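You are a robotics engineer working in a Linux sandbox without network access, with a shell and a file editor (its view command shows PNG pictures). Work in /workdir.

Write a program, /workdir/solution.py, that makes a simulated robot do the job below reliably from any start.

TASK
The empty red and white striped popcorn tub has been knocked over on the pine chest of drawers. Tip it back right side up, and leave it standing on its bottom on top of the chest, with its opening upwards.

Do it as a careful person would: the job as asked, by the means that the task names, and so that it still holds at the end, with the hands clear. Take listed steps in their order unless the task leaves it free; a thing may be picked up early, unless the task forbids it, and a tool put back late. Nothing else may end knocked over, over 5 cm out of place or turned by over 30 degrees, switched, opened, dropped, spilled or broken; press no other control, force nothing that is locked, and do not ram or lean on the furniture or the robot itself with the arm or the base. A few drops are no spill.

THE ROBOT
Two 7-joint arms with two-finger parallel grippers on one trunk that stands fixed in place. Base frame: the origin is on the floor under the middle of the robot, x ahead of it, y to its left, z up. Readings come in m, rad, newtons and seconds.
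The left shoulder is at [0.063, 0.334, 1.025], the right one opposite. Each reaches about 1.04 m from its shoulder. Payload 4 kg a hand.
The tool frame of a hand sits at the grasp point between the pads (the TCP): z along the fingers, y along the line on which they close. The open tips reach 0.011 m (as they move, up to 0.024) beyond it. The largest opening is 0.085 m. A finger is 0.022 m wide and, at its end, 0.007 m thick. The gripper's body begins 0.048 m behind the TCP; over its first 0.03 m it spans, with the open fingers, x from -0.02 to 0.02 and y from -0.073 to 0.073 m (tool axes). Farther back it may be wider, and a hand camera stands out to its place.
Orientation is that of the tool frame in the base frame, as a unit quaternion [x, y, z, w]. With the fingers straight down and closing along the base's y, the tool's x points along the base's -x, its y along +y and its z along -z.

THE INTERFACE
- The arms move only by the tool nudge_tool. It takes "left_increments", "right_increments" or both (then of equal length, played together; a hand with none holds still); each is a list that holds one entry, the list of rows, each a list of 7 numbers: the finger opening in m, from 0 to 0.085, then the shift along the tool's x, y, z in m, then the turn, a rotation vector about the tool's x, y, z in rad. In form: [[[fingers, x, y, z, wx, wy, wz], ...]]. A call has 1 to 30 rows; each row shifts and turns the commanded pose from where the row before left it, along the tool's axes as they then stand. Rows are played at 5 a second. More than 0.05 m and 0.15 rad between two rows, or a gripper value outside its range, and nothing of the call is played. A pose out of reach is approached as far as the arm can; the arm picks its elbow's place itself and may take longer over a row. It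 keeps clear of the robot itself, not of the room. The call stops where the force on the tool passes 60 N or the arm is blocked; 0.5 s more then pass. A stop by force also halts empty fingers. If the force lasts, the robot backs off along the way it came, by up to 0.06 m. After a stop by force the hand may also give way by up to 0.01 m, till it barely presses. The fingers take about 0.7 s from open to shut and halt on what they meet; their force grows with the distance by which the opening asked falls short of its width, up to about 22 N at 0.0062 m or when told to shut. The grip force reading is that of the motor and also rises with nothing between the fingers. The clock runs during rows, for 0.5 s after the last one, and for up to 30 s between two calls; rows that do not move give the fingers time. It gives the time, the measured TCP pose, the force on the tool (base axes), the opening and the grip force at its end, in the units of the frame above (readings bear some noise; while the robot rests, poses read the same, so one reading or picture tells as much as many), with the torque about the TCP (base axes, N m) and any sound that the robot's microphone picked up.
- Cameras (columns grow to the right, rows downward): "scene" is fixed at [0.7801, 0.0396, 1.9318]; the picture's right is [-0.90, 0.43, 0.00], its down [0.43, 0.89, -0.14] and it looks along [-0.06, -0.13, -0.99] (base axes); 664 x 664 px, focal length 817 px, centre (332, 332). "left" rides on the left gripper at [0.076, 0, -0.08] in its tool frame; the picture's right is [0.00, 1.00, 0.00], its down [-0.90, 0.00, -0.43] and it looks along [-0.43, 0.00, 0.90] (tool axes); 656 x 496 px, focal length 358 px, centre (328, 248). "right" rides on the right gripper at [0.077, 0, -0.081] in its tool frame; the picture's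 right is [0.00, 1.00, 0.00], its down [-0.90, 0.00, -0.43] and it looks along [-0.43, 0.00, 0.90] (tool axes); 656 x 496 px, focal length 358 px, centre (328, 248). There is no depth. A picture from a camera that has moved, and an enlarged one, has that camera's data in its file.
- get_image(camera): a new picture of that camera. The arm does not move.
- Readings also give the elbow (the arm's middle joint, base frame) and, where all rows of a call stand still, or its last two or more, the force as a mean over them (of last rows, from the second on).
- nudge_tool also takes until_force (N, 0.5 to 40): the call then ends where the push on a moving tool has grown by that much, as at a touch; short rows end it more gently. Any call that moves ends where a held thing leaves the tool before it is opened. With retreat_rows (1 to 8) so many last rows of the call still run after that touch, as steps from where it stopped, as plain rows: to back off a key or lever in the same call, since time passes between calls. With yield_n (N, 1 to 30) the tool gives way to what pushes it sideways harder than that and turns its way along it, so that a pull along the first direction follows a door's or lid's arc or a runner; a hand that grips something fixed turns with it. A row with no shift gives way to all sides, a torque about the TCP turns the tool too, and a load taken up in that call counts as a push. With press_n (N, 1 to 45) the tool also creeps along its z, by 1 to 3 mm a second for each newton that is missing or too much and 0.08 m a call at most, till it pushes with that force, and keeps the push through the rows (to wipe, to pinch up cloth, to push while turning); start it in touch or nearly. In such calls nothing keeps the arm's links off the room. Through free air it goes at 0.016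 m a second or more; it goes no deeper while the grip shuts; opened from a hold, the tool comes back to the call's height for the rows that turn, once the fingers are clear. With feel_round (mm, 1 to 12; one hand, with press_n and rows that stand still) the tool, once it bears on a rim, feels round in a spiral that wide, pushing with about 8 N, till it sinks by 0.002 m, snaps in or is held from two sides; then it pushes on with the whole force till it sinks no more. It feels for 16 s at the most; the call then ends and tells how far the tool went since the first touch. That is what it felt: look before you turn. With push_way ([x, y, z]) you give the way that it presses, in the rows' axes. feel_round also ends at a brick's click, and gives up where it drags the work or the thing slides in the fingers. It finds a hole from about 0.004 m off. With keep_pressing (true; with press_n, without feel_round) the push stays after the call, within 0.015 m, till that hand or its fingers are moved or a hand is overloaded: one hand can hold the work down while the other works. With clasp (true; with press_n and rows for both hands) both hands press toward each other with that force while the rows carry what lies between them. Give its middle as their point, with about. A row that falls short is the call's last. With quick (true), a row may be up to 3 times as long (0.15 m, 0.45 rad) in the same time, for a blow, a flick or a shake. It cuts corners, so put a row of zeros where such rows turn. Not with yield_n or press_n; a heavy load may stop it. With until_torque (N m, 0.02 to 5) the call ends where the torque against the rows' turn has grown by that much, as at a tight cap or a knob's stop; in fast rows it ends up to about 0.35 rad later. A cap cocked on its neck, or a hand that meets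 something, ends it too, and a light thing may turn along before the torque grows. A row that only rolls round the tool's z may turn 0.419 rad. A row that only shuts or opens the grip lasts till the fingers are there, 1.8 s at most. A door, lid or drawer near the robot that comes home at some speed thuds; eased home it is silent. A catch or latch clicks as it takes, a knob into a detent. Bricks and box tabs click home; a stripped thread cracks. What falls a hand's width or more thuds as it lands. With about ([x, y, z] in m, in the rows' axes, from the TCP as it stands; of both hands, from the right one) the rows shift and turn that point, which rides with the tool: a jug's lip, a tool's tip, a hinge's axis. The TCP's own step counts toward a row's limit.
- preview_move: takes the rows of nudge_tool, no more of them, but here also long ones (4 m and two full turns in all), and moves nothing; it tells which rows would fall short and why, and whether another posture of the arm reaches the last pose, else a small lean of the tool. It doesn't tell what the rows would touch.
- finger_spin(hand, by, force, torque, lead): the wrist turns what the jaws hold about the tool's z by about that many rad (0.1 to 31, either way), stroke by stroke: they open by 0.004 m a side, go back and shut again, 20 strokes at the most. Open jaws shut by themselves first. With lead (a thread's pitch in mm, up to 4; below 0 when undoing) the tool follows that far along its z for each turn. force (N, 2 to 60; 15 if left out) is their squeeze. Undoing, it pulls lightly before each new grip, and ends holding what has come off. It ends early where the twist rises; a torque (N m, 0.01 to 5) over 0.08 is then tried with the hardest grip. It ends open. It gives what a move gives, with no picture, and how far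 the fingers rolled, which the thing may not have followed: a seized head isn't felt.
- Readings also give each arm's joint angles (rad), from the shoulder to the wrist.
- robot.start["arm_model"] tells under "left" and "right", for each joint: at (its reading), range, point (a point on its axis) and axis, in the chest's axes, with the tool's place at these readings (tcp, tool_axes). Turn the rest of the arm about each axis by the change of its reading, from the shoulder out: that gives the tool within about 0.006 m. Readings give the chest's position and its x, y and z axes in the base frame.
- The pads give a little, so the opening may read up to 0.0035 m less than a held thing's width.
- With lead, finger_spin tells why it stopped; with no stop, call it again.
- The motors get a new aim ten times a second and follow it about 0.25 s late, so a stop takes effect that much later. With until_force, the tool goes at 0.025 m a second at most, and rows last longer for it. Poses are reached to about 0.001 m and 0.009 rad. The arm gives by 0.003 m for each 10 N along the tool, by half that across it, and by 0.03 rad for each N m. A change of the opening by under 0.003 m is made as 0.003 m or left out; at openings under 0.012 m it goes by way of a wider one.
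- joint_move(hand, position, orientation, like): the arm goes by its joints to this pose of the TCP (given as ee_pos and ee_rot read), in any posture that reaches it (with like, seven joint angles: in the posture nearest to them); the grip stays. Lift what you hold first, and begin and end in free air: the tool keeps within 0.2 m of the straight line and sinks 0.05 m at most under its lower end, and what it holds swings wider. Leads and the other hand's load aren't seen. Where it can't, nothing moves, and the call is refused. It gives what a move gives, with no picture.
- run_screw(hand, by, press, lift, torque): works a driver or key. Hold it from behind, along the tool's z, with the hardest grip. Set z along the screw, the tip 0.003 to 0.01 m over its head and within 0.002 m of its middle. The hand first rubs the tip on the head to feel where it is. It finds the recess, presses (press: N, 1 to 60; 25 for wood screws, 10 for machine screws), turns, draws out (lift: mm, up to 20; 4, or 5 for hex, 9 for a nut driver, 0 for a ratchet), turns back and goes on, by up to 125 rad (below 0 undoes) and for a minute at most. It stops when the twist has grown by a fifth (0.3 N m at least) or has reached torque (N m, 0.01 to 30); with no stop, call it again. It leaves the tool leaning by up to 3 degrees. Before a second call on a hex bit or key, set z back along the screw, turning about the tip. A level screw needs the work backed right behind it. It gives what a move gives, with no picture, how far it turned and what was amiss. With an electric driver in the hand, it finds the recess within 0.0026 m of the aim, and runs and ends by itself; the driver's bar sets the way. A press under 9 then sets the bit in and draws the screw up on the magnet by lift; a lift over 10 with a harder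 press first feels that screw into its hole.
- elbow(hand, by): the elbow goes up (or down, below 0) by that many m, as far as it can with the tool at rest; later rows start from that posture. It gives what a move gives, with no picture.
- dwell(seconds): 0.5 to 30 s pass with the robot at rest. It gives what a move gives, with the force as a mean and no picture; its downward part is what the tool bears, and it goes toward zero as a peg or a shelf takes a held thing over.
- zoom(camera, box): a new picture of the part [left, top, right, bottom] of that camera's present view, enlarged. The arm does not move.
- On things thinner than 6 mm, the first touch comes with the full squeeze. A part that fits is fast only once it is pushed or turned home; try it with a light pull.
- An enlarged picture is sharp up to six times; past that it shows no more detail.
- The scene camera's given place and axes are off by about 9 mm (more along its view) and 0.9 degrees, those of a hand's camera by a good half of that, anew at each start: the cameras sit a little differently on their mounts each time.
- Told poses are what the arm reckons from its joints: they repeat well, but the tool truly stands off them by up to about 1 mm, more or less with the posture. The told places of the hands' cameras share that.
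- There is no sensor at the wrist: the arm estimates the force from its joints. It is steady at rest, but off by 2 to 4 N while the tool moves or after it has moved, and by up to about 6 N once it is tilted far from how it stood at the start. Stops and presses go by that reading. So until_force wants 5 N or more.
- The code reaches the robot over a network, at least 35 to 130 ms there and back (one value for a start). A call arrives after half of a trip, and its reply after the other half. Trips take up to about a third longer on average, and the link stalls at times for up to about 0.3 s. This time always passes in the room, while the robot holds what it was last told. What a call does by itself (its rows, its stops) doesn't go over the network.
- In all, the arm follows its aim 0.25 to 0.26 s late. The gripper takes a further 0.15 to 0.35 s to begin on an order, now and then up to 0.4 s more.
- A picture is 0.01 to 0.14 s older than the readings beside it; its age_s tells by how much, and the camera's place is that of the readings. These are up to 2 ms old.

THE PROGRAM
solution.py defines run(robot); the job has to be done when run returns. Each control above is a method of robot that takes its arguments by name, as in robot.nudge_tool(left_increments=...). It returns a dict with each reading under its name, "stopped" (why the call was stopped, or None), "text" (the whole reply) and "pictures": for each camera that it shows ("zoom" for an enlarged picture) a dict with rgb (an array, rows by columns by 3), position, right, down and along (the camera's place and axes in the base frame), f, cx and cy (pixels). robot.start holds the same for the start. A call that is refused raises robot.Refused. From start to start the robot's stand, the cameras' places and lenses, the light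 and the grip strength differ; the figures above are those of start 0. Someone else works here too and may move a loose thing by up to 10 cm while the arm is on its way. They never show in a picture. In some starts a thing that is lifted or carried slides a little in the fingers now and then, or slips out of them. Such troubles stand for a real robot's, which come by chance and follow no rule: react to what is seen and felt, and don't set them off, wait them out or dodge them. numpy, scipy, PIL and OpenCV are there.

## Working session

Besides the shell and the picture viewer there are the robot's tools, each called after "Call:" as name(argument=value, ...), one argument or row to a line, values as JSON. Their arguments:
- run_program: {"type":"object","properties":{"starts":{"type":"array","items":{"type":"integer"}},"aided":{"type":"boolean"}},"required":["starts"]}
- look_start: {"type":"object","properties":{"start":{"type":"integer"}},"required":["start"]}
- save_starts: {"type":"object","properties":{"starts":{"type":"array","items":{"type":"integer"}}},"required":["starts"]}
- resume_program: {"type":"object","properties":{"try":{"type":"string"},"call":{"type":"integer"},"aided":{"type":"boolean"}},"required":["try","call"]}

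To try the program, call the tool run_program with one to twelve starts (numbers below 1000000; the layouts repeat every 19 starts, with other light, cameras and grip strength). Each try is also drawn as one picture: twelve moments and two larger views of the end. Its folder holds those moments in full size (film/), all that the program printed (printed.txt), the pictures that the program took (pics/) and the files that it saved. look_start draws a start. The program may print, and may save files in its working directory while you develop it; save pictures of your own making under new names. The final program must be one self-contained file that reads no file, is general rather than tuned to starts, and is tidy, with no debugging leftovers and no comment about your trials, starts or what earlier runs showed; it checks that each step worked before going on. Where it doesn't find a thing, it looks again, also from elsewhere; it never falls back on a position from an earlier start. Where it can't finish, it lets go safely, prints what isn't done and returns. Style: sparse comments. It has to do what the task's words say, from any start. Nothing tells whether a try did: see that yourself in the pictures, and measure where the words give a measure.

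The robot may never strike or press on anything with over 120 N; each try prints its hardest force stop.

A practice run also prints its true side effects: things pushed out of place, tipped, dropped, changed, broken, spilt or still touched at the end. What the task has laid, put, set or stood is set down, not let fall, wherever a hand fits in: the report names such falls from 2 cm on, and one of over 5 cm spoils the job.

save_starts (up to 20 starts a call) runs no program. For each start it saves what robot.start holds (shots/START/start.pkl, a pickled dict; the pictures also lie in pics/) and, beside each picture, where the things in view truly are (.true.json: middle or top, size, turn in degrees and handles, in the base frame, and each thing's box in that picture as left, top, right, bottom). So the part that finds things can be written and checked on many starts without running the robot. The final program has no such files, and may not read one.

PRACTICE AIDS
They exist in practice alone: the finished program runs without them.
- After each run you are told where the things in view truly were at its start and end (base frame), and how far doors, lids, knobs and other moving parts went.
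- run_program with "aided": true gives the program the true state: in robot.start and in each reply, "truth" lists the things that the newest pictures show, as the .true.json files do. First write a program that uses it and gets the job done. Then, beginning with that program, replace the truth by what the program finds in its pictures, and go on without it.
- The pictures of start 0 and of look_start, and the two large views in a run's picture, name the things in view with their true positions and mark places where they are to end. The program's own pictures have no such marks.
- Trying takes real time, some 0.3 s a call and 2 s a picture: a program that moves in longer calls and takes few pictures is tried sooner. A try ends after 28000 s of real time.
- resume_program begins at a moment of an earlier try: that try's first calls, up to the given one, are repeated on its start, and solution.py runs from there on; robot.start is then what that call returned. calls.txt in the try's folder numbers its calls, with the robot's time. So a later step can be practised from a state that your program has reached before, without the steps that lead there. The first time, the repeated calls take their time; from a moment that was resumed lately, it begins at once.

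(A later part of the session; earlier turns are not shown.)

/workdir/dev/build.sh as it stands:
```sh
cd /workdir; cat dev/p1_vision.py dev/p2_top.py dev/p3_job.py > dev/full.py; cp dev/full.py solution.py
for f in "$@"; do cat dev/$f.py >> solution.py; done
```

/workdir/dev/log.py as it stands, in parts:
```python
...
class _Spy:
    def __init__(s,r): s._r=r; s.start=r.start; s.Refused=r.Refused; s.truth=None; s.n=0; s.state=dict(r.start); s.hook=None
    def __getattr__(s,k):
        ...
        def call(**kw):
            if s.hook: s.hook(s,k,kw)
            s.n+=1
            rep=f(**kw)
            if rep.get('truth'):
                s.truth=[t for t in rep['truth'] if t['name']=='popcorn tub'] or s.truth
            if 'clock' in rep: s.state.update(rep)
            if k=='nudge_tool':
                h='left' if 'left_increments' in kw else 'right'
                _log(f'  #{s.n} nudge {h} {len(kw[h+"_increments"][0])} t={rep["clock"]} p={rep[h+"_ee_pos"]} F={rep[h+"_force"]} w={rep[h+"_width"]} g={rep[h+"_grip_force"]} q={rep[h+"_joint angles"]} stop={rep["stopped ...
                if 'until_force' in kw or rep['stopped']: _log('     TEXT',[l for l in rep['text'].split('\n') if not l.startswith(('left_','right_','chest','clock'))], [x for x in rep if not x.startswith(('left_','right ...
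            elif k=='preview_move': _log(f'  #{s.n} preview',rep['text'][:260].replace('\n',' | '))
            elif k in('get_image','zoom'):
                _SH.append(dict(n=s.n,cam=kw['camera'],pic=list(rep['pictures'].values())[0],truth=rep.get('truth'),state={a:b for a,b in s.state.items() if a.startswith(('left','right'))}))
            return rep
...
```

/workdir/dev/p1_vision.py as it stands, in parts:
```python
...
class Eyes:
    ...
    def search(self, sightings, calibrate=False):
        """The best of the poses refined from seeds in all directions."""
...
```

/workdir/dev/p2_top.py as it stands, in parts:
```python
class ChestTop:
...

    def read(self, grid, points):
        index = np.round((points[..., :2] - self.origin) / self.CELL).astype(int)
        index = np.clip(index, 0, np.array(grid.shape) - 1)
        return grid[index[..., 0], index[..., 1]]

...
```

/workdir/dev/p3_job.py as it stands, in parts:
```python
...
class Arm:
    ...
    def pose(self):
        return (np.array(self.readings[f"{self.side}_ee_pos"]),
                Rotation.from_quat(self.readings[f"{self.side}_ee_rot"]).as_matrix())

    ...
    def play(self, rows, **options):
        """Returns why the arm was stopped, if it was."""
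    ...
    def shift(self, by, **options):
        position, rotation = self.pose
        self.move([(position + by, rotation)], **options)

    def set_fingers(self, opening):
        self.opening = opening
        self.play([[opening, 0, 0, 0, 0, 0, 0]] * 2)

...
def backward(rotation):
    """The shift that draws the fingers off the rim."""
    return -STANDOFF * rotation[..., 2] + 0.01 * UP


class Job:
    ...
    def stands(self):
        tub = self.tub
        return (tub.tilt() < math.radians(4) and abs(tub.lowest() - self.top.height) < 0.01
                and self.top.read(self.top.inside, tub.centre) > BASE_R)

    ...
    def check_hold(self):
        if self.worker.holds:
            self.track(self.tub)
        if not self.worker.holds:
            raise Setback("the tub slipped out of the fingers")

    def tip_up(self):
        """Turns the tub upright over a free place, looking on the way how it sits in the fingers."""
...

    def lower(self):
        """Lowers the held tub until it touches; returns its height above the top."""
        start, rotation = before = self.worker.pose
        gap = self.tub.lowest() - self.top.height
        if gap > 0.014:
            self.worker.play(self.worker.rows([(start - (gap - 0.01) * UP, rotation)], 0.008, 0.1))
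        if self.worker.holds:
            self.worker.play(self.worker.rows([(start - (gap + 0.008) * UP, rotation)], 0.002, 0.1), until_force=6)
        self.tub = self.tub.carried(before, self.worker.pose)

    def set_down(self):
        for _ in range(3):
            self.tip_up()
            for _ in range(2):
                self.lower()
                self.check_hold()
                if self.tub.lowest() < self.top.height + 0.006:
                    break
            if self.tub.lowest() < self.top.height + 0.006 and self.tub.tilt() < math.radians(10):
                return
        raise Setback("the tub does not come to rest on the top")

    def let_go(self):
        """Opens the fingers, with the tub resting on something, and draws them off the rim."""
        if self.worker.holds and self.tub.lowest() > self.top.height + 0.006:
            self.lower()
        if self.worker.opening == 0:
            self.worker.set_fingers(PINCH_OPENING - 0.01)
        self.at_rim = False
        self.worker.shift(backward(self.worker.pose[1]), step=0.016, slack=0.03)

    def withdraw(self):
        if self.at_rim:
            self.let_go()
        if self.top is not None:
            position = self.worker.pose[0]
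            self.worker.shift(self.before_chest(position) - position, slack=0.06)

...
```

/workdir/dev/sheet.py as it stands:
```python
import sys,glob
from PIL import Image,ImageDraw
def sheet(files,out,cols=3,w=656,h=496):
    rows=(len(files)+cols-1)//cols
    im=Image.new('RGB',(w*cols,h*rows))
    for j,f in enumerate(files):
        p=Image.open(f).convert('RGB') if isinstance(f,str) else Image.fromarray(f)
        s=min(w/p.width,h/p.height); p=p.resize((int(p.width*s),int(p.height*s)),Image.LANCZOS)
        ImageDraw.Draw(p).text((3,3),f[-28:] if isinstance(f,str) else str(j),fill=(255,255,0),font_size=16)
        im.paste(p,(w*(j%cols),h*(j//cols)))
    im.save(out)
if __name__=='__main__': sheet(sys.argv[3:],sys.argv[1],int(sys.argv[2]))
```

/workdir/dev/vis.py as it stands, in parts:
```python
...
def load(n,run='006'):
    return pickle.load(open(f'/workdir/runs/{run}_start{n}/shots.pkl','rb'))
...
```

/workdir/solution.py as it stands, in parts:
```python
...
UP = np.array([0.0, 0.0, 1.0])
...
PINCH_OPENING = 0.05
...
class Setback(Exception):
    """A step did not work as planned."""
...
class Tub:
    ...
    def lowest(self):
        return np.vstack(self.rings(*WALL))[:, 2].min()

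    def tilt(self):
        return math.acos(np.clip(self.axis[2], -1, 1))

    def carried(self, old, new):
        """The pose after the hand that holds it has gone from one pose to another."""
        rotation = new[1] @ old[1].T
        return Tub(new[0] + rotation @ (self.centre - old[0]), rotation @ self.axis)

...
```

Call:
run_program(
  starts=[0,1,2],
  aided=true,
)

```text
start 0: the program ran to its end; ended at 49 s after 46 calls; force stops 0; side effects: none; picture: runs/009_start0/film.png
truly, at the start (base frame, m): popcorn tub middle [0.87, -0.127, 0.769], turned -90.0 degrees; pine chest top top [0.872, -0.012, 0.697], turned -90.0 degrees
truly, at the end (base frame, m): popcorn tub middle [0.87, -0.22, 0.765], turned -89.0 degrees; pine chest top top [0.872, -0.012, 0.697], turned -90.0 degrees; tealight middle [0.805, -0.13, 0.705], turned -90.0 degrees; lamp pull chain middle [0.868, 0.135, 0.954], slid to -0.0 (shut 0.0, open 0.02); kitchen roll middle [0.87, 0.015, 0.812], turned -90.0 degrees; table lamp middle [0.872, 0.153, 0.935], turned -90.0 degrees; tealight middle [0.935, -0.13, 0.705], turned -90.0 degrees; maraca middle [0.834, -0.564, 0.999], turned -81.0 degrees; table lamp shade middle [0.872, 0.17, 1.117], turned to -0.0 degrees (shut 0.0, open 360.0); ceramic cactus ornament middle [0.835, -0.521, 0.71], turned -90.0 degrees; top chest drawer middle [0.822, -0.012, 0.563], slid to 0.0 (shut 0.0, open 0.19)
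truly, parts that move: lamp pull chain slides from 0 (shut) to 20 (open) mm: -0 at the start, -0 to -0 on the way, -0 at the end; table lamp shade turns from 0 (shut) to 360 (open) degrees: -0 at the start, -0 to -0 on the way, -0 at the end; top chest drawer slides from 0 (shut) to 190 (open) mm: 0 at the start, 0 to 0 on the way, 0 at the end
The tub stands upright on the chest.

start 1: the program ran to its end; ended at 49 s after 46 calls; force stops 0; side effects: none; picture: runs/009_start1/film.png
truly, at the start (base frame, m): popcorn tub middle [0.87, -0.027, 0.769], turned -90.0 degrees; pine chest top top [0.872, 0.088, 0.697], turned -90.0 degrees
truly, at the end (base frame, m): popcorn tub middle [0.878, -0.12, 0.765], turned -89.0 degrees; pine chest top top [0.872, 0.088, 0.697], turned -90.0 degrees; tealight middle [0.805, -0.03, 0.705], turned -90.0 degrees; kitchen roll middle [0.87, 0.115, 0.812], turned -90.0 degrees; lamp pull chain middle [0.868, 0.235, 0.954], slid to -0.0 (shut 0.0, open 0.02); table lamp middle [0.872, 0.253, 0.935], turned -90.0 degrees; tealight middle [0.935, -0.03, 0.705], turned -90.0 degrees; maraca middle [0.834, -0.464, 0.999], turned -81.0 degrees; table lamp shade middle [0.872, 0.27, 1.117], turned to -0.0 degrees (shut 0.0, open 360.0); ceramic cactus ornament middle [0.835, -0.421, 0.71], turned -90.0 degrees; top chest drawer middle [0.822, 0.088, 0.563], slid to 0.0 (shut 0.0, open 0.19)
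truly, parts that move: lamp pull chain slides from 0 (shut) to 20 (open) mm: -0 at the start, -0 to -0 on the way, -0 at the end; table lamp shade turns from 0 (shut) to 360 (open) degrees: -0 at the start, -0 to -0 on the way, -0 at the end; top chest drawer slides from 0 (shut) to 190 (open) mm: 0 at the start, 0 to 0 on the way, 0 at the end
The tub stands upright on the chest.

start 2: the program ran to its end; ended at 47 s after 45 calls; force stops 0; side effects: none; picture: runs/009_start2/film.png
truly, at the start (base frame, m): popcorn tub middle [0.92, -0.077, 0.769], turned -90.0 degrees; pine chest top top [0.922, 0.038, 0.697], turned -90.0 degrees
truly, at the end (base frame, m): popcorn tub middle [0.917, -0.169, 0.765], turned -81.0 degrees; pine chest top top [0.922, 0.038, 0.697], turned -90.0 degrees; tealight middle [0.855, -0.08, 0.705], turned -90.0 degrees; kitchen roll middle [0.92, 0.065, 0.812], turned -90.0 degrees; lamp pull chain middle [0.918, 0.185, 0.954], slid to -0.0 (shut 0.0, open 0.02); table lamp middle [0.922, 0.203, 0.935], turned -90.0 degrees; tealight middle [0.985, -0.08, 0.705], turned -90.0 degrees; table lamp shade middle [0.922, 0.219, 1.117], turned to -0.0 degrees (shut 0.0, open 360.0); maraca middle [0.884, -0.514, 0.999], turned -81.0 degrees; top chest drawer middle [0.872, 0.038, 0.563], slid to 0.0 (shut 0.0, open 0.19)
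truly, parts that move: table lamp shade turns from 0 (shut) to 360 (open) degrees: -0 at the start, -0 to -0 on the way, -0 at the end; top chest drawer slides from 0 (shut) to 190 (open) mm: 0 at the start, 0 to 0 on the way, 0 at the end; lamp pull chain slides from 0 (shut) to 20 (open) mm: -0 at the start, -0 to -0 on the way, -0 at the end
The tub stands upright on the chest.
```

```bash
cd /workdir && cut -c1-330 runs/009_start2/log.txt; for n in 0 1; do grep -v '^  ' runs/009_start$n/log.txt | grep ERR | cut -c1-200; grep TEXT runs/009_start$n/log.txt; done
```

```text
find #3 cpu 3.9 c=[ 0.9189 -0.0764  0.7646] tilt=83.8 ax=[ 0.01 -0.99  0.11] low=0.6916 ERR [-1.1  0.6 -4.4] 0.8
  #4 preview every row is in reach
  #5 nudge left 9 t=6.6 p=[0.636, 0.0484, 0.9353] F=[0.8, 0.1, -4.3] w=0.0853 g=0.1 q=[0.264, 0.546, -0.229, 1.822, 0.75, 0.07, 2.524] stop=None 
  #9 preview every row is in reach
  #10 nudge right 30 t=13.6 p=[0.7987, -0.1492, 0.9706] F=[1.4, -0.3, -0.8] w=0.0853 g=0.0 q=[0.33, 0.867, 0.113, 0.853, 0.035, 0.997, -0.29] stop=None 
  #11 nudge right 1 t=14.4 p=[0.8281, -0.1493, 0.9641] F=[0.6, -1.2, -1.3] w=0.0853 g=0.0 q=[0.307, 0.967, 0.11, 0.667, 0.024, 1.08, -0.272] stop=None 
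survey #14 cpu 7.9 c=[ 0.92   -0.0774  0.7637] tilt=84.1 ax=[ 0.01 -0.99  0.1 ] low=0.6904 top=0.6904 r0.00 l0.00 s0.00 ERR [-0.  -0.4 -5.3] 1.1 place=[ 0.9   -0.181]
  #15 preview every row is in reach
plan_pinch #15 cpu 0.0 c=[ 0.92   -0.0774  0.7637] tilt=84.1 ax=[ 0.01 -0.99  0.1 ] low=0.6904 top=0.6904
  #16 nudge right 29 t=24.9 p=[0.817, -0.2106, 0.848] F=[1.0, -0.4, -0.8] w=0.0504 g=0.1 q=[-0.435, 1.414, -0.464, 1.325, 1.314, -1.037, 1.669] stop=None 
measure #19 cpu 0.7 c=[ 0.9209 -0.0763  0.7698] tilt=83.6 ax=[ 0.   -0.99  0.11] low=0.6972 top=0.6972 ERR [0.9 0.7 0.8] 0.6 place=[ 0.901 -0.172]
  #20 nudge right 10 t=28.4 p=[0.9025, -0.1234, 0.8491] F=[1.6, 0.6, 0.0] w=0.0504 g=0.0 q=[-0.215, 1.501, -0.482, 0.96, 1.307, -0.873, 1.489] stop=None 
track #23 cpu 0.3 c=[ 0.9211 -0.0757  0.7699] tilt=83.3 ax=[-0.   -0.99  0.12] low=0.6977 top=0.6972 r0.00 l0.00 s0.00 ERR [1.1 1.3 0.9] 0.3 place=[ 0.901 -0.172]
  #24 nudge right 2 t=30.6 p=[0.9023, -0.1237, 0.8496] F=[0.9, 2.1, 0.4] w=0.006 g=37.0 q=[-0.215, 1.501, -0.483, 0.963, 1.306, -0.873, 1.491] stop=None 
pinch_rim #24 cpu 1.1 c=[ 0.9211 -0.0757  0.7699] tilt=83.3 ax=[-0.   -0.99  0.12] low=0.6977 top=0.6972
  #25 preview every row is in reach
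  #26 nudge right 11 t=33.4 p=[0.8937, -0.104, 0.9118] F=[2.1, 1.1, -0.7] w=0.006 g=37.1 q=[-0.003, 1.056, -0.211, 1.141, 1.583, -0.382, 1.335] stop=None 
track #29 cpu 0.3 c=[ 0.9156 -0.1216  0.8246] tilt=41.1 ax=[-0.07 -0.65  0.75] low=0.7318 top=0.6972 r0.00 l0.00 s0.00 ERR [0.6 1.4 0.6] 1.1 place=[ 0.917 -0.168]
  #30 preview every row is in reach
  #31 nudge right 13 t=37.0 p=[0.8876, -0.1012, 0.85] F=[0.6, -0.4, 0.0] w=0.006 g=37.2 q=[0.44, 1.112, 0.48, 0.955, 2.26, -0.501, 0.73] stop=None 
track #34 cpu 0.3 c=[ 0.9172 -0.1666  0.7981] tilt=0.4 ax=[0.01 0.   1.  ] low=0.7302 top=0.6972 r0.01 l0.00 s0.00 ERR [0.2 2.4 2.1] -0.6 place=[ 0.917 -0.168]
tip_up #34 cpu 0.7 c=[ 0.9172 -0.1666  0.7981] tilt=0.4 ax=[0.01 0.   1.  ] low=0.7302 top=0.6972
  #35 nudge right 3 t=38.6 p=[0.8878, -0.1015, 0.8273] F=[1.8, 0.5, -1.2] w=0.006 g=37.6 q=[0.431, 1.14, 0.456, 0.963, 2.239, -0.463, 0.759] stop=None 
  #36 nudge right 10 t=40.7 p=[0.8883, -0.1007, 0.8206] F=[0.6, -0.7, 0.2] w=0.006 g=37.2 q=[0.429, 1.15, 0.449, 0.963, 2.232, -0.45, 0.77] stop=stopped in row 7 (right hand): the force on the tool changed by as much as was asked; the commanded pose now lies on the row's line, as far along as the tool got 
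     TEXT ["right joints allow a turn about the tool's z of: [3.84, -2.793]", "stopped in row 7 (right hand): the force on the tool changed by as much as was asked; the commanded pose now lies on the row's line, as far along as the tool got"] ['stopped', 'text', 'clock', "right joints allow a turn about the tool's z of", 'stoppe
lower #36 cpu 0.0 c=[ 0.9179 -0.1661  0.7687] tilt=0.4 ax=[0.01 0.   1.  ] low=0.7008 top=0.6972
track #39 cpu 0.3 c=[ 0.9175 -0.1673  0.7678] tilt=0.3 ax=[0.01 0.   1.  ] low=0.7000 top=0.6972 r0.02 l0.00 s0.00 ERR [-0.5  1.7  2.8] -0.7 place=[ 0.917 -0.168]
set_down #39 cpu 1.1 c=[ 0.9175 -0.1673  0.7678] tilt=0.3 ax=[0.01 0.   1.  ] low=0.7000 top=0.6972
  #40 nudge right 2 t=42.7 p=[0.8883, -0.1007, 0.8204] F=[0.6, -0.7, -0.2] w=0.04 g=0.0 q=[0.429, 1.15, 0.45, 0.962, 2.232, -0.452, 0.768] stop=None 
  #41 nudge right 8 t=44.8 p=[0.8125, -0.1252, 0.9201] F=[1.5, 0.0, -0.5] w=0.04 g=0.0 q=[0.478, 0.838, 0.442, 1.311, 2.243, -0.428, 0.873] stop=None 
let_go #41 cpu 0.0 c=[ 0.9175 -0.1673  0.7678] tilt=0.3 ax=[0.01 0.   1.  ] low=0.7000 top=0.6972
track #44 cpu 0.3 c=[ 0.9178 -0.1682  0.765 ] tilt=0.6 ax=[ 0.01 -0.01  1.  ] low=0.6969 top=0.6972 r0.00 l0.00 s0.00 ERR [0.8 0.8 0. ] 0.6 place=[ 0.917 -0.168]
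  #45 nudge right 4 t=46.6 p=[0.708, -0.1263, 0.9463] F=[1.9, -0.3, -0.8] w=0.04 g=0.1 q=[0.546, 0.595, 0.375, 1.684, 2.206, -0.257, 0.979] stop=None 
withdraw #45 cpu 0.0 c=[ 0.9178 -0.1682  0.765 ] tilt=0.6 ax=[ 0.01 -0.01  1.  ] low=0.6969 top=0.6972
find #3 cpu 3.8 c=[ 0.8627 -0.1209  0.7661] tilt=84.1 ax=[ 0.   -0.99  0.1 ] low=0.6929 ERR [-7.3  6.1 -2.9] 1.1
survey #14 cpu 7.9 c=[ 0.8733 -0.1295  0.7629] tilt=83.6 ax=[ 0.01 -0.99  0.11] low=0.6902 top=0.6902 r0.00 l0.00 s0.00 ERR [ 3.3 -2.5 -6.1] 0.6 place=[ 0.857 -0.234]
measure #20 cpu 0.8 c=[ 0.8716 -0.1254  0.7676] tilt=83.3 ax=[ 0.   -0.99  0.12] low=0.6954 top=0.6954 ERR [ 1.6  1.6 -1.4] 0.3 place=[ 0.864 -0.221]
track #24 cpu 0.3 c=[ 0.8718 -0.1248  0.7676] tilt=83.4 ax=[-0.01 -0.99  0.11] low=0.6951 top=0.6954 r0.00 l0.00 s0.00 ERR [ 1.8  2.2 -1.4] 0.4 place=[ 0.864 -0.221]
track #30 cpu 0.3 c=[ 0.8702 -0.17    0.8194] tilt=40.6 ax=[-0.01 -0.65  0.76] low=0.7267 top=0.6954 r0.00 l0.00 s0.00 ERR [ 1.2  1.  -1.6] -0.4 place=[ 0.872 -0.221]
track #35 cpu 0.3 c=[ 0.8725 -0.2203  0.792 ] tilt=0.3 ax=[0. 0. 1.] low=0.7242 top=0.6954 r0.00 l0.00 ERR [ 3.5  0.7 -2. ] 0.3 place=[ 0.872 -0.217]
track #40 cpu 0.2 c=[ 0.8732 -0.2206  0.763 ] tilt=0.5 ax=[-0.    0.01  1.  ] low=0.6950 top=0.6954 r0.00 l0.03 ERR [ 2.2  0.4 -2. ] 0.5 place=[ 0.872 -0.217]
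track #45 cpu 0.2 c=[ 0.8719 -0.2202  0.7633] tilt=0.2 ax=[-0.  0.  1.] low=0.6956 top=0.6954 r0.03 l0.00 ERR [ 1.9 -0.2 -1.7] 0.2 place=[ 0.872 -0.217]
     TEXT ["right joints allow a turn about the tool's z of: [4.712, -2.443]", "stopped in row 10 (right hand): the force on the tool changed by as much as was asked; the commanded pose now lies on the row's line, as far along as the tool got"] ['stopped', 'text', 'clock', "right joints allow a turn about the tool's z of", 'stopped in row 10 (right hand)', 'truth', 'pictures']
find #3 cpu 4.1 c=[ 0.8653 -0.0242  0.772 ] tilt=84.3 ax=[ 0.01 -1.    0.1 ] low=0.6984 ERR [-4.7  2.8  3. ] 1.3
survey #14 cpu 7.8 c=[ 0.8673 -0.0272  0.767 ] tilt=83.8 ax=[ 0.01 -0.99  0.11] low=0.6940 top=0.6940 r0.00 l0.00 s0.00 ERR [-2.7 -0.2 -2. ] 0.8 place=[ 0.863 -0.131]
measure #20 cpu 0.8 c=[ 0.8694 -0.0279  0.7698] tilt=83.5 ax=[ 0.01 -0.99  0.11] low=0.6972 top=0.6972 ERR [-0.6 -0.9  0.8] 0.5 place=[ 0.857 -0.124]
track #24 cpu 0.3 c=[ 0.8701 -0.0268  0.7694] tilt=83.6 ax=[-0.01 -0.99  0.11] low=0.6967 top=0.6972 r0.02 l0.00 s0.00 ERR [0.1 0.2 0.4] 0.6 place=[ 0.857 -0.124]
track #30 cpu 0.3 c=[ 0.8644 -0.0734  0.8216] tilt=40.4 ax=[-0.02 -0.65  0.76] low=0.7289 top=0.6972 r0.02 l0.00 s0.00 ERR [-0.6 -0.4  1.6] -0.6 place=[ 0.873 -0.12 ]
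track #35 cpu 0.2 c=[ 0.8742 -0.12    0.7933] tilt=0.3 ax=[ 0.01 -0.    1.  ] low=0.7255 top=0.6972 r0.02 l0.01 ERR [-1.8 -0.   0.3] -0.7 place=[ 0.873 -0.12 ]
track #40 cpu 0.2 c=[ 0.8761 -0.1199  0.7656] tilt=0.4 ax=[-0.01  0.    1.  ] low=0.6976 top=0.6972 r0.01 l0.01 ERR [-1.9  0.1  0.6] 0.4 place=[ 0.873 -0.12 ]
track #45 cpu 0.2 c=[ 0.8763 -0.1195  0.766 ] tilt=0.0 ax=[-0.  0.  1.] low=0.6984 top=0.6972 r0.00 l0.01 ERR [-1.7  0.5  1. ] 0.0 place=[ 0.873 -0.12 ]
     TEXT ["right joints allow a turn about the tool's z of: [4.363, -2.618]", "stopped in row 9 (right hand): the force on the tool changed by as much as was asked; the commanded pose now lies on the row's line, as far along as the tool got"] ['stopped', 'text', 'clock', "right joints allow a turn about the tool's z of", 'stopped in row 9 (right hand)', 'truth', 'pictures']
```

```bash
cd /workdir && python3 - <<'E'
p='dev/p3_job.py'; s=open(p).read()
i=s.index("    def lower(self):"); j=s.index("    def withdraw(self):")
s=s[:i]+'''    def lower(self):
        """Lowers the held tub until it touches something; returns whether it did."""
        start, rotation = before = self.worker.pose
        gap = self.top.gap(self.tub)
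        touched = None
        if gap > 0.014:
            touched = self.worker.play(self.worker.rows([(start - (gap - 0.01) * UP, rotation)], 0.008, 0.1))
        if self.worker.holds and not touched:
            rows = self.worker.rows([(start - (max(gap, 0) + 0.008) * UP, rotation)], 0.002, 0.1)
            touched = self.worker.play(rows, until_force=6)
        self.tub = self.tub.carried(before, self.worker.pose)
        return bool(touched)

    def set_down(self):
        for _ in range(3):
            self.tip_up()
            for _ in range(2):
                touched = self.lower()
                self.check_hold()
                if self.top.gap(self.tub) < (0.009 if touched else 0.004) and self.tub.tilt() < math.radians(8):
                    return
        raise Setback("the tub does not come to rest on the top")

    def let_go(self):
        """Opens the fingers, with the tub resting on something, and draws them off the rim."""
        if self.worker.holds and self.top.gap(self.tub) > 0.009:
            self.lower()
        if self.worker.opening == 0:
            self.worker.set_fingers(PINCH_OPENING - 0.01)
        self.at_rim = False
        self.worker.shift(backward(self.worker.pose[1]), step=0.016, slack=0.03)

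'''+s[j:]
s=s.replace("abs(tub.lowest() - self.top.height) < 0.01","abs(self.top.gap(tub)) < 0.01")
open(p,'w').write(s)
p='dev/p2_top.py'; s=open(p).read()
s=s.replace('''    def read(self, grid, points):''','''    def gap(self, tub):
        return tub.lowest() - self.height

    def read(self, grid, points):''')
open(p,'w').write(s)
p='dev/log.py'; s=open(p).read()
s=s.replace("                if 'until_force' in kw or rep['stopped']:","                if rep['stopped'] and 'as much as was asked' not in rep['stopped'] or len(rep['text'].split('\\n'))>s.lines+1:").replace("s.hook=None","s.hook=None; s.lines=99")
s=s.replace("stop={rep[\"stopped\"]}","stop={(rep[\"stopped\"] or '')[:60]}".replace("''",'""'))
s=s.replace("[l for l in rep['text'].split('\\n') if 'sound' in l.lower() or 'heard' in l.lower()] or ''","[l for l in rep['text'].split('\\n') if not l.startswith(('left','right','chest','clock','stopped'))] or ''")
open(p,'w').write(s)
E
sh dev/build.sh log; python3 -c "import ast;ast.parse(open('/workdir/solution.py').read())"
```

```text
(no output)
```

Call:
run_program(
  starts=[300,301,302,303,304,305,306,307,308,309,310,311],
)

```text
start 300: the program ran to its end; ended at 51 s after 45 calls; force stops 0; side effects: none; picture: runs/010_start300/film.png
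truly, at the start (base frame, m): popcorn tub middle [0.87, -0.027, 0.769], turned -90.0 degrees; pine chest top top [0.872, 0.088, 0.697], turned -90.0 degrees
truly, at the end (base frame, m): popcorn tub middle [0.871, -0.127, 0.765], turned -90.0 degrees; pine chest top top [0.872, 0.088, 0.697], turned -90.0 degrees; tealight middle [0.805, -0.03, 0.705], turned -90.0 degrees; kitchen roll middle [0.87, 0.115, 0.812], turned -90.0 degrees; lamp pull chain middle [0.868, 0.235, 0.954], slid to -0.0 (shut 0.0, open 0.02); table lamp middle [0.872, 0.253, 0.935], turned -90.0 degrees; tealight middle [0.935, -0.03, 0.705], turned -90.0 degrees; table lamp shade middle [0.872, 0.269, 1.117], turned to -0.0 degrees (shut 0.0, open 360.0); maraca middle [0.834, -0.464, 0.999], turned -81.0 degrees; top chest drawer middle [0.822, 0.088, 0.563], slid to 0.0 (shut 0.0, open 0.19)
truly, parts that move: lamp pull chain slides from 0 (shut) to 20 (open) mm: -0 at the start, -0 to -0 on the way, -0 at the end; table lamp shade turns from 0 (shut) to 360 (open) degrees: -0 at the start, -0 to -0 on the way, -0 at the end; top chest drawer slides from 0 (shut) to 190 (open) mm: 0 at the start, 0 to 0 on the way, 0 at the end
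The tub stands upright on the chest.

start 301: the program ran to its end; ended at 56 s after 46 calls; force stops 0; side effects: none; picture: runs/010_start301/film.png
truly, at the start (base frame, m): popcorn tub middle [0.92, -0.077, 0.769], turned -90.0 degrees; pine chest top top [0.922, 0.038, 0.697], turned -90.0 degrees
truly, at the end (base frame, m): popcorn tub middle [0.926, -0.169, 0.765], turned -86.0 degrees; pine chest top top [0.922, 0.038, 0.697], turned -90.0 degrees; tealight middle [0.855, -0.08, 0.705], turned -90.0 degrees; lamp pull chain middle [0.918, 0.185, 0.954], slid to -0.0 (shut 0.0, open 0.02); kitchen roll middle [0.92, 0.065, 0.812], turned -90.0 degrees; table lamp middle [0.922, 0.203, 0.935], turned -90.0 degrees; tealight middle [0.985, -0.08, 0.705], turned -90.0 degrees; maraca middle [0.884, -0.514, 0.999], turned -81.0 degrees; table lamp shade middle [0.922, 0.219, 1.117], turned to -0.0 degrees (shut 0.0, open 360.0); ceramic cactus ornament middle [0.885, -0.471, 0.71], turned -90.0 degrees
truly, parts that move: lamp pull chain slides from 0 (shut) to 20 (open) mm: -0 at the start, -0 to -0 on the way, -0 at the end; table lamp shade turns from 0 (shut) to 360 (open) degrees: -0 at the start, -0 to -0 on the way, -0 at the end; top chest drawer slides from 0 (shut) to 190 (open) mm: 0 at the start, 0 to 0 on the way, 0 at the end
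The tub stands upright on the chest.

start 302: the program ran to its end; ended at 52 s after 46 calls; force stops 0; side effects: none; picture: runs/010_start302/film.png
truly, at the start (base frame, m): popcorn tub middle [0.87, -0.027, 0.769], turned -90.0 degrees
truly, at the end (base frame, m): popcorn tub middle [0.869, -0.119, 0.765], turned -89.0 degrees; pine chest top top [0.872, 0.088, 0.697], turned -90.0 degrees; tealight middle [0.805, -0.03, 0.705], turned -90.0 degrees; lamp pull chain middle [0.868, 0.235, 0.954], slid to -0.0 (shut 0.0, open 0.02); kitchen roll middle [0.87, 0.115, 0.812], turned -90.0 degrees; table lamp middle [0.872, 0.253, 0.935], turned -90.0 degrees; tealight middle [0.935, -0.03, 0.705], turned -90.0 degrees; maraca middle [0.834, -0.464, 0.999], turned -81.0 degrees; table lamp shade middle [0.872, 0.269, 1.117], turned to -0.0 degrees (shut 0.0, open 360.0); ceramic cactus ornament middle [0.835, -0.421, 0.71], turned -90.0 degrees
truly, parts that move: lamp pull chain slides from 0 (shut) to 20 (open) mm: -0 at the start, -0 to -0 on the way, -0 at the end; table lamp shade turns from 0 (shut) to 360 (open) degrees: -0 at the start, -0 to -0 on the way, -0 at the end; top chest drawer slides from 0 (shut) to 190 (open) mm: 0 at the start, 0 to 0 on the way, 0 at the end
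The tub stands upright on the chest.

start 303: the program ran to its end; ended at 51 s after 46 calls; force stops 0; side effects: none; picture: runs/010_start303/film.png
truly, at the start (base frame, m): popcorn tub middle [0.92, -0.077, 0.769], turned -90.0 degrees; pine chest top top [0.922, 0.038, 0.697], turned -90.0 degrees
truly, at the end (base frame, m): popcorn tub middle [0.922, -0.177, 0.765], turned -87.0 degrees; pine chest top top [0.922, 0.038, 0.697], turned -90.0 degrees; tealight middle [0.855, -0.08, 0.705], turned -90.0 degrees; lamp pull chain middle [0.918, 0.185, 0.954], slid to -0.0 (shut 0.0, open 0.02); kitchen roll middle [0.92, 0.065, 0.812], turned -90.0 degrees; table lamp middle [0.922, 0.203, 0.935], turned -90.0 degrees; maraca middle [0.884, -0.514, 0.999], turned -81.0 degrees; table lamp shade middle [0.922, 0.22, 1.117], turned to -0.0 degrees (shut 0.0, open 360.0); tealight middle [0.985, -0.08, 0.705], turned -90.0 degrees; ceramic cactus ornament middle [0.885, -0.471, 0.71], turned -90.0 degrees
truly, parts that move: table lamp shade turns from 0 (shut) to 360 (open) degrees: -0 at the start, -0 to -0 on the way, -0 at the end; lamp pull chain slides from 0 (shut) to 20 (open) mm: -0 at the start, -0 to -0 on the way, -0 at the end; top chest drawer slides from 0 (shut) to 190 (open) mm: 0 at the start, 0 to 0 on the way, 0 at the end
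The tub stands upright on the chest.

start 304: the program ran to its end; ended at 50 s after 51 calls; force stops 0; side effects: none; picture: runs/010_start304/film.png
truly, at the start (base frame, m): popcorn tub middle [0.87, -0.127, 0.769], turned -90.0 degrees; pine chest top top [0.871, -0.012, 0.697], turned -90.0 degrees
truly, at the end (base frame, m): popcorn tub middle [0.866, -0.222, 0.765], turned -86.0 degrees; pine chest top top [0.871, -0.012, 0.697], turned -90.0 degrees; tealight middle [0.805, -0.13, 0.705], turned -90.0 degrees; kitchen roll middle [0.87, 0.015, 0.812], turned -90.0 degrees; lamp pull chain middle [0.868, 0.135, 0.954], slid to -0.0 (shut 0.0, open 0.02); table lamp middle [0.872, 0.153, 0.935], turned -90.0 degrees; tealight middle [0.935, -0.13, 0.705], turned -90.0 degrees; maraca middle [0.834, -0.564, 0.999], turned -81.0 degrees; table lamp shade middle [0.872, 0.169, 1.117], turned to -0.0 degrees (shut 0.0, open 360.0); top chest drawer middle [0.822, -0.012, 0.563], slid to 0.0 (shut 0.0, open 0.19); ceramic cactus ornament middle [0.835, -0.521, 0.71], turned -90.0 degrees
truly, parts that move: lamp pull chain slides from 0 (shut) to 20 (open) mm: -0 at the start, -0 to -0 on the way, -0 at the end; table lamp shade turns from 0 (shut) to 360 (open) degrees: -0 at the start, -0 to -0 on the way, -0 at the end; top chest drawer slides from 0 (shut) to 190 (open) mm: 0 at the start, 0 to 0 on the way, 0 at the end
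The tub stands upright on the chest.

start 305: the program ran to its end; ended at 54 s after 46 calls; force stops 0; side effects: none; picture: runs/010_start305/film.png
truly, at the start (base frame, m): popcorn tub middle [0.87, -0.027, 0.769], turned -90.0 degrees
truly, at the end (base frame, m): popcorn tub middle [0.866, -0.123, 0.765], turned -89.0 degrees; pine chest top top [0.872, 0.088, 0.697], turned -90.0 degrees; tealight middle [0.805, -0.03, 0.705], turned -90.0 degrees; kitchen roll middle [0.87, 0.115, 0.812], turned -90.0 degrees; lamp pull chain middle [0.868, 0.235, 0.954], slid to -0.0 (shut 0.0, open 0.02); table lamp middle [0.872, 0.253, 0.935], turned -90.0 degrees; maraca middle [0.834, -0.464, 0.999], turned -81.0 degrees; tealight middle [0.935, -0.03, 0.705], turned -90.0 degrees; table lamp shade middle [0.872, 0.269, 1.117], turned to -0.0 degrees (shut 0.0, open 360.0); ceramic cactus ornament middle [0.835, -0.421, 0.71], turned -90.0 degrees; top chest drawer middle [0.822, 0.088, 0.563], slid to 0.0 (shut 0.0, open 0.19)
truly, parts that move: lamp pull chain slides from 0 (shut) to 20 (open) mm: -0 at the start, -0 to -0 on the way, -0 at the end; table lamp shade turns from 0 (shut) to 360 (open) degrees: -0 at the start, -0 to -0 on the way, -0 at the end; top chest drawer slides from 0 (shut) to 190 (open) mm: 0 at the start, 0 to 0 on the way, 0 at the end
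The tub stands upright on the chest.

start 306: the program ran to its end; ended at 52 s after 45 calls; force stops 0; side effects: none; picture: runs/010_start306/film.png
truly, at the start (base frame, m): popcorn tub middle [0.92, -0.077, 0.769], turned -90.0 degrees; pine chest top top [0.922, 0.038, 0.697], turned -90.0 degrees
truly, at the end (base frame, m): popcorn tub middle [0.917, -0.172, 0.765], turned -91.0 degrees; pine chest top top [0.922, 0.038, 0.697], turned -90.0 degrees; tealight middle [0.855, -0.08, 0.705], turned -90.0 degrees; kitchen roll middle [0.92, 0.065, 0.812], turned -90.0 degrees; lamp pull chain middle [0.918, 0.185, 0.954], slid to -0.0 (shut 0.0, open 0.02); table lamp middle [0.922, 0.203, 0.935], turned -90.0 degrees; tealight middle [0.985, -0.08, 0.705], turned -90.0 degrees; table lamp shade middle [0.922, 0.219, 1.117], turned to -0.0 degrees (shut 0.0, open 360.0); maraca middle [0.884, -0.514, 0.999], turned -81.0 degrees; top chest drawer middle [0.872, 0.038, 0.563], slid to 0.0 (shut 0.0, open 0.19)
truly, parts that move: lamp pull chain slides from 0 (shut) to 20 (open) mm: -0 at the start, -0 to -0 on the way, -0 at the end; table lamp shade turns from 0 (shut) to 360 (open) degrees: -0 at the start, -0 to -0 on the way, -0 at the end; top chest drawer slides from 0 (shut) to 190 (open) mm: 0 at the start, 0 to 0 on the way, 0 at the end
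The tub stands upright on the chest.

start 307: the program ran to its end; ended at 49 s after 45 calls; force stops 0; side effects: none; picture: runs/010_start307/film.png
truly, at the start (base frame, m): popcorn tub middle [0.87, -0.127, 0.769], turned -90.0 degrees; pine chest top top [0.871, -0.012, 0.697], turned -90.0 degrees
truly, at the end (base frame, m): popcorn tub middle [0.867, -0.221, 0.765], turned -90.0 degrees; pine chest top top [0.871, -0.012, 0.697], turned -90.0 degrees; tealight middle [0.805, -0.13, 0.705], turned -90.0 degrees; kitchen roll middle [0.87, 0.015, 0.812], turned -90.0 degrees; lamp pull chain middle [0.868, 0.135, 0.954], slid to -0.0 (shut 0.0, open 0.02); table lamp middle [0.872, 0.153, 0.935], turned -90.0 degrees; table lamp shade middle [0.872, 0.169, 1.117], turned to -0.0 degrees (shut 0.0, open 360.0); tealight middle [0.935, -0.13, 0.705], turned -90.0 degrees; maraca middle [0.834, -0.564, 0.999], turned -81.0 degrees; top chest drawer middle [0.822, -0.012, 0.563], slid to 0.0 (shut 0.0, open 0.19)
truly, parts that move: lamp pull chain slides from 0 (shut) to 20 (open) mm: -0 at the start, -0 to -0 on the way, -0 at the end; table lamp shade turns from 0 (shut) to 360 (open) degrees: -0 at the start, -0 to -0 on the way, -0 at the end; top chest drawer slides from 0 (shut) to 190 (open) mm: 0 at the start, 0 to 0 on the way, 0 at the end
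The tub stands upright on the chest.

start 308: the program ran to its end; ended at 57 s after 46 calls; force stops 0; side effects: none; picture: runs/010_start308/film.png
truly, at the start (base frame, m): popcorn tub middle [0.87, -0.027, 0.769], turned -90.0 degrees
truly, at the end (base frame, m): popcorn tub middle [0.88, -0.115, 0.765], turned -85.0 degrees; pine chest top top [0.872, 0.088, 0.697], turned -90.0 degrees; tealight middle [0.805, -0.03, 0.705], turned -90.0 degrees; lamp pull chain middle [0.868, 0.235, 0.954], slid to -0.0 (shut 0.0, open 0.02); kitchen roll middle [0.87, 0.115, 0.812], turned -90.0 degrees; table lamp middle [0.872, 0.253, 0.935], turned -90.0 degrees; table lamp shade middle [0.872, 0.269, 1.117], turned to -0.0 degrees (shut 0.0, open 360.0); tealight middle [0.935, -0.03, 0.705], turned -90.0 degrees; maraca middle [0.834, -0.464, 0.999], turned -81.0 degrees; ceramic cactus ornament middle [0.835, -0.421, 0.71], turned -90.0 degrees; top chest drawer middle [0.822, 0.088, 0.563], slid to 0.0 (shut 0.0, open 0.19)
truly, parts that move: lamp pull chain slides from 0 (shut) to 20 (open) mm: -0 at the start, -0 to -0 on the way, -0 at the end; table lamp shade turns from 0 (shut) to 360 (open) degrees: -0 at the start, -0 to -0 on the way, -0 at the end; top chest drawer slides from 0 (shut) to 190 (open) mm: 0 at the start, 0 to 0 on the way, 0 at the end
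The tub stands upright on the chest.

start 309: the program ran to its end; ended at 52 s after 46 calls; force stops 0; side effects: none; picture: runs/010_start309/film.png
truly, at the start (base frame, m): popcorn tub middle [0.92, -0.077, 0.769], turned -90.0 degrees
truly, at the end (base frame, m): popcorn tub middle [0.921, -0.169, 0.765], turned -87.0 degrees; pine chest top top [0.922, 0.038, 0.697], turned -90.0 degrees; tealight middle [0.855, -0.08, 0.705], turned -90.0 degrees; lamp pull chain middle [0.918, 0.185, 0.954], slid to -0.0 (shut 0.0, open 0.02); kitchen roll middle [0.92, 0.065, 0.812], turned -90.0 degrees; table lamp middle [0.922, 0.203, 0.935], turned -90.0 degrees; tealight middle [0.985, -0.08, 0.705], turned -90.0 degrees; table lamp shade middle [0.922, 0.219, 1.117], turned to -0.0 degrees (shut 0.0, open 360.0); maraca middle [0.884, -0.514, 0.999], turned -81.0 degrees
truly, parts that move: table lamp shade turns from 0 (shut) to 360 (open) degrees: -0 at the start, -0 to -0 on the way, -0 at the end; top chest drawer slides from 0 (shut) to 190 (open) mm: 0 at the start, 0 to 0 on the way, 0 at the end; lamp pull chain slides from 0 (shut) to 20 (open) mm: -0 at the start, -0 to -0 on the way, -0 at the end
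The tub stands upright on the chest.

start 310: the program ran to its end; ended at 51 s after 46 calls; force stops 0; side effects: none; picture: runs/010_start310/film.png
truly, at the start (base frame, m): popcorn tub middle [0.87, -0.127, 0.769], turned -90.0 degrees; pine chest top top [0.871, -0.012, 0.697], turned -90.0 degrees
truly, at the end (base frame, m): popcorn tub middle [0.871, -0.226, 0.765], turned -88.0 degrees; pine chest top top [0.871, -0.012, 0.697], turned -90.0 degrees; tealight middle [0.805, -0.13, 0.705], turned -90.0 degrees; lamp pull chain middle [0.868, 0.135, 0.954], slid to -0.0 (shut 0.0, open 0.02); kitchen roll middle [0.87, 0.015, 0.812], turned -90.0 degrees; table lamp middle [0.872, 0.153, 0.935], turned -90.0 degrees; maraca middle [0.834, -0.564, 0.999], turned -81.0 degrees; table lamp shade middle [0.872, 0.169, 1.117], turned to -0.0 degrees (shut 0.0, open 360.0); tealight middle [0.935, -0.13, 0.705], turned -90.0 degrees; ceramic cactus ornament middle [0.835, -0.521, 0.71], turned -90.0 degrees
truly, parts that move: lamp pull chain slides from 0 (shut) to 20 (open) mm: -0 at the start, -0 to -0 on the way, -0 at the end; table lamp shade turns from 0 (shut) to 360 (open) degrees: -0 at the start, -0 to -0 on the way, -0 at the end; top chest drawer slides from 0 (shut) to 190 (open) mm: 0 at the start, 0 to 0 on the way, 0 at the end
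The tub stands upright on the chest.

start 311: the program ran to its end; ended at 52 s after 46 calls; force stops 0; side effects: none; picture: runs/010_start311/film.png
truly, at the start (base frame, m): popcorn tub middle [0.87, -0.027, 0.769], turned -90.0 degrees; pine chest top top [0.872, 0.088, 0.697], turned -90.0 degrees
truly, at the end (base frame, m): popcorn tub middle [0.866, -0.126, 0.765], turned -88.0 degrees; pine chest top top [0.872, 0.088, 0.697], turned -90.0 degrees; tealight middle [0.805, -0.03, 0.705], turned -90.0 degrees; lamp pull chain middle [0.868, 0.235, 0.954], slid to -0.0 (shut 0.0, open 0.02); kitchen roll middle [0.87, 0.115, 0.812], turned -90.0 degrees; table lamp middle [0.872, 0.253, 0.935], turned -90.0 degrees; maraca middle [0.834, -0.464, 0.999], turned -81.0 degrees; tealight middle [0.935, -0.03, 0.705], turned -90.0 degrees; table lamp shade middle [0.872, 0.269, 1.117], turned to -0.0 degrees (shut 0.0, open 360.0); ceramic cactus ornament middle [0.835, -0.421, 0.71], turned -90.0 degrees
truly, parts that move: lamp pull chain slides from 0 (shut) to 20 (open) mm: -0 at the start, -0 to -0 on the way, -0 at the end; table lamp shade turns from 0 (shut) to 360 (open) degrees: -0 at the start, -0 to -0 on the way, -0 at the end; top chest drawer slides from 0 (shut) to 190 (open) mm: 0 at the start, 0 to 0 on the way, 0 at the end
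The tub stands upright on the chest.
```

```bash
cd /workdir && python3 - <<'E'
import re,sys,pickle;sys.path.insert(0,'dev')
from sheet import sheet
ims=[]
for n in range(300,312):
    L=open(f'runs/010_start{n}/log.txt').read().split('\n')
    out=[]
    for l in L:
        if l.startswith('track'):
            m=re.search(r'tilt=(\S+).*low=(\S+) top=(\S+) (.*) place',l); out.append(f"{m[1]}/{(float(m[2])-float(m[3]))*1000:.0f} [{m[4].replace('0.','.')}]")
    ws=[re.search(r'w=(\S+) g=(\S+)',l).groups() for l in L if 'nudge' in l]
    held=[w for w in ws if float(w[0])<0.02]
    print(n,' '.join(out),sorted(set(w for w,g in held)),held[0][1],'T' if any('as much' in l or 'stopped' in l for l in L) else '-')
    for l in L:
        if 'RAISED' in l or 'TEXT' in l or ("['" in l) or ('["' in l): print('   ',l[-200:])
    S=pickle.load(open(f'runs/010_start{n}/shots.pkl','rb')); ims+=[S[-2]['pic']['rgb'][:,60:556],S[-1]['pic']['rgb']]
sheet(ims,'v/s.png',6,300,300)
E
cut -c1-250 runs/010_start304/log.txt | tail -32
```

```text
300 83.3/-1 [r.00 l.00 s.00] 40.2/33 [r.00 l.00 s.00] 1.5/29 [r.00 l.01 s.00] 0.7/1 [r.00 l.00 s.00] 0.5/2 [r.09 l.01 s.00] ['0.0052', '0.0056'] 31.6 T
301 83.8/1 [r.02 l.00 s.00] 43.5/33 [r.00 l.00 s.00] 2.4/30 [r.00 l.00] 2.3/2 [r.00 l.07] 3.1/-5 [r.13 l.00 s.00] ['0.0088'] 37.9 T
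302 83.6/-0 [r.00 l.00 s.00] 40.4/30 [r.00 l.00 s.00] 0.7/29 [r.00 l.01] 0.6/0 [r.00 l.01] 0.2/1 [r.04 l.01] ['0.0073', '0.0076'] 20.3 T
303 83.5/0 [r.00 l.00 s.00] 39.2/31 [r.00 l.00 s.00] 1.3/29 [r.00 l.03 s.00] 1.7/1 [r.00 l.03 s.00] 0.6/1 [r.05 l.01 s.00] ['0.0072', '0.0076'] 33.1 T
304 83.1/1 [r.00 l.03 s.00] 40.7/31 [r.00 l.09 s.00] 4.6/27 [r.07 l.09 s.00] 1.2/30 [r.09 l.10 s.11] 1.5/1 [r.10 l.08 s.00] 0.2/2 [r.00 l.02 s.00] ['0.0075', '0.0082'] 31.6 T
305 83.4/0 [r.00 l.00 s.00] 40.5/30 [r.00 l.00 s.00] 1.4/30 [r.00 l.03 s.04] 1.6/1 [r.00 l.04 s.02] 0.4/2 [r.05 l.01 s.00] ['0.0071'] 36.7 T
306 83.4/-0 [r.00 l.00 s.00] 41.1/31 [r.00 l.00 s.00] 0.7/30 [r.00 l.01] 2.5/0 [r.11 l.03] 0.9/1 [r.07 l.01 s.00] ['0.0044'] 30.0 T
307 83.3/0 [r.00 l.00 s.00] 40.7/30 [r.00 l.00 s.00] 0.4/30 [r.00 l.00 s.02] 0.6/1 [r.00 l.02 s.00] 0.5/1 [r.04 l.00 s.00] ['0.0044', '0.0048'] 37.6 T
308 83.5/0 [r.00 l.01 s.00] 41.1/32 [r.00 l.00 s.00] 2.6/28 [r.00 l.00 s.02] 2.6/-1 [r.00 l.01 s.02] 0.4/0 [r.05 l.00 s.00] ['0.0076'] 21.5 T
309 83.1/0 [r.00 l.00 s.00] 41.6/31 [r.00 l.05 s.00] 0.7/31 [r.00 l.06 s.01] 0.8/1 [r.00 l.04 s.00] 0.3/1 [r.03 l.02 s.00] ['0.0073'] 24.2 T
310 83.5/-0 [r.07 l.00 s.00] 39.7/31 [l.08 s.00] 0.3/31 [r.11 l.03] 1.4/1 [r.16 l.06] 0.4/1 [l.01 s.00] ['0.0072'] 37.3 T
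311 83.2/0 [r.00 l.00 s.02] 40.2/30 [r.00 l.00 s.00] 0.3/30 [r.00 l.03 s.02] 0.7/1 [r.00 l.02 s.00] 0.7/2 [r.05 l.00 s.00] ['0.0073'] 37.0 T
  #11 nudge right 1 t=13.0 p=[0.7766, -0.2045, 0.9497] F=[-0.5, -0.6, -1.2] w=0.0853 g=0.1 q=[0.234, 0.785, 0.052, 1.084, 0.07, 0.843, -0.243] stop= 
survey #14 cpu 7.6 c=[ 0.8699 -0.1275  0.7581] tilt=83.9 ax=[-0.   -0.99  0.11] low=0.6851 top=0.6851 r0.00 l0.00 s0.00 place=[ 0.854 -0.232]
  #15 preview every row is in reach
plan_pinch #15 cpu 0.0 c=[ 0.8699 -0.1275  0.7581] tilt=83.9 ax=[-0.   -0.99  0.11] low=0.6851 top=0.6851
  #16 nudge right 30 t=25.0 p=[0.7157, -0.2628, 0.863] F=[1.2, 0.0, -1.3] w=0.0503 g=0.0 q=[-0.62, 1.45, -0.442, 1.538, 1.44, -1.319, 2.016] stop= 
  #17 nudge right 2 t=25.9 p=[0.7536, -0.2629, 0.816] F=[0.7, -1.3, -0.5] w=0.0503 g=0.1 q=[-0.559, 1.574, -0.426, 1.309, 1.461, -1.321, 1.918] stop= 
measure #20 cpu 0.9 c=[ 0.8737 -0.1264  0.7665] tilt=83.4 ax=[-0.   -0.99  0.12] low=0.6941 top=0.6941 place=[ 0.854 -0.226]
  #21 nudge right 10 t=29.4 p=[0.8361, -0.1746, 0.838] F=[0.2, -0.5, 1.3] w=0.0503 g=0.1 q=[-0.351, 1.585, -0.496, 1.096, 1.339, -1.168, 1.834] stop= 
track #24 cpu 0.3 c=[ 0.8732 -0.126   0.7672] tilt=83.1 ax=[-0.01 -0.99  0.12] low=0.6951 top=0.6941 r0.00 l0.03 s0.00 place=[ 0.854 -0.226]
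  #25 nudge right 2 t=31.7 p=[0.8359, -0.1748, 0.838] F=[0.2, -0.4, 1.3] w=0.0082 g=31.6 q=[-0.353, 1.583, -0.496, 1.1, 1.339, -1.166, 1.836] stop= 
pinch_rim #25 cpu 1.3 c=[ 0.8732 -0.126   0.7672] tilt=83.1 ax=[-0.01 -0.99  0.12] low=0.6951 top=0.6941
  #26 preview every row is in reach
  #27 nudge right 11 t=34.5 p=[0.8274, -0.1624, 0.9025] F=[-1.1, 0.1, -1.0] w=0.0082 g=31.7 q=[-0.241, 1.049, -0.314, 1.401, 1.377, -0.656, 1.958] stop= 
track #30 cpu 0.4 c=[ 0.8651 -0.1722  0.8177] tilt=40.7 ax=[ 0.   -0.65  0.76] low=0.7250 top=0.6941 r0.00 l0.09 s0.00 place=[ 0.85 -0.23]
  #31 preview every row is in reach
  #32 nudge right 13 t=38.2 p=[0.8116, -0.167, 0.849] F=[0.0, -1.8, -0.9] w=0.0075 g=32.3 q=[0.07, 0.908, -0.112, 1.456, 1.585, -0.129, 1.958] stop= 
track #35 cpu 0.3 c=[ 0.8553 -0.2261  0.7935] tilt=4.6 ax=[-0.07 -0.03  1.  ] low=0.7211 top=0.6941 r0.07 l0.09 s0.00 place=[ 0.866 -0.222]
  #36 preview every row is in reach
  #37 nudge right 7 t=40.8 p=[0.8264, -0.1615, 0.848] F=[-0.9, -2.4, -2.0] w=0.0075 g=31.6 q=[0.293, 0.941, 0.279, 1.316, 1.969, -0.384, 1.36] stop= 
track #40 cpu 0.3 c=[ 0.8679 -0.2222  0.7926] tilt=1.2 ax=[-0.02 -0.02  1.  ] low=0.7238 top=0.6941 r0.09 l0.10 s0.11 place=[ 0.87  -0.222]
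tip_up #40 cpu 1.1 c=[ 0.8679 -0.2222  0.7926] tilt=1.2 ax=[-0.02 -0.02  1.  ] low=0.7238 top=0.6941
  #41 nudge right 3 t=42.4 p=[0.8263, -0.162, 0.8282] F=[0.5, -1.2, -2.2] w=0.0075 g=31.5 q=[0.265, 0.969, 0.227, 1.323, 1.927, -0.34, 1.428] stop= 
  #42 nudge right 9 t=44.6 p=[0.826, -0.1607, 0.8198] F=[0.2, -0.9, 0.4] w=0.0075 g=31.8 q=[0.258, 0.981, 0.208, 1.323, 1.911, -0.321, 1.452] stop=stopped in row 8 (right hand): the force on the tool changed 
lower #42 cpu 0.0 c=[ 0.8675 -0.2215  0.7645] tilt=1.3 ax=[-0.02 -0.01  1.  ] low=0.6956 top=0.6941
track #45 cpu 0.3 c=[ 0.8676 -0.2216  0.7644] tilt=1.5 ax=[-0.02 -0.01  1.  ] low=0.6953 top=0.6941 r0.10 l0.08 s0.00 place=[ 0.866 -0.222]
set_down #45 cpu 1.4 c=[ 0.8676 -0.2216  0.7644] tilt=1.5 ax=[-0.02 -0.01  1.  ] low=0.6953 top=0.6941
  #46 nudge right 2 t=46.5 p=[0.8264, -0.1608, 0.8197] F=[0.6, -1.4, 0.1] w=0.0401 g=0.0 q=[0.26, 0.983, 0.211, 1.321, 1.913, -0.323, 1.449] stop= 
  #47 nudge right 8 t=48.7 p=[0.7532, -0.1925, 0.9188] F=[0.9, -0.6, -1.2] w=0.0401 g=0.0 q=[0.271, 0.688, 0.258, 1.587, 1.977, -0.375, 1.438] stop= 
let_go #47 cpu 0.0 c=[ 0.8676 -0.2216  0.7644] tilt=1.5 ax=[-0.02 -0.01  1.  ] low=0.6953 top=0.6941
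track #50 cpu 0.3 c=[ 0.8687 -0.223   0.7635] tilt=0.2 ax=[ 0. -0.  1.] low=0.6958 top=0.6941 r0.00 l0.02 s0.00 place=[ 0.87  -0.222]
  #51 nudge right 3 t=50.4 p=[0.6613, -0.1928, 0.9449] F=[-0.6, -1.0, 0.2] w=0.0401 g=0.1 q=[0.239, 0.478, 0.145, 1.88, 1.862, -0.253, 1.606] stop= 
withdraw #51 cpu 0.0 c=[ 0.8687 -0.223   0.7635] tilt=0.2 ax=[ 0. -0.  1.] low=0.6958 top=0.6941
```

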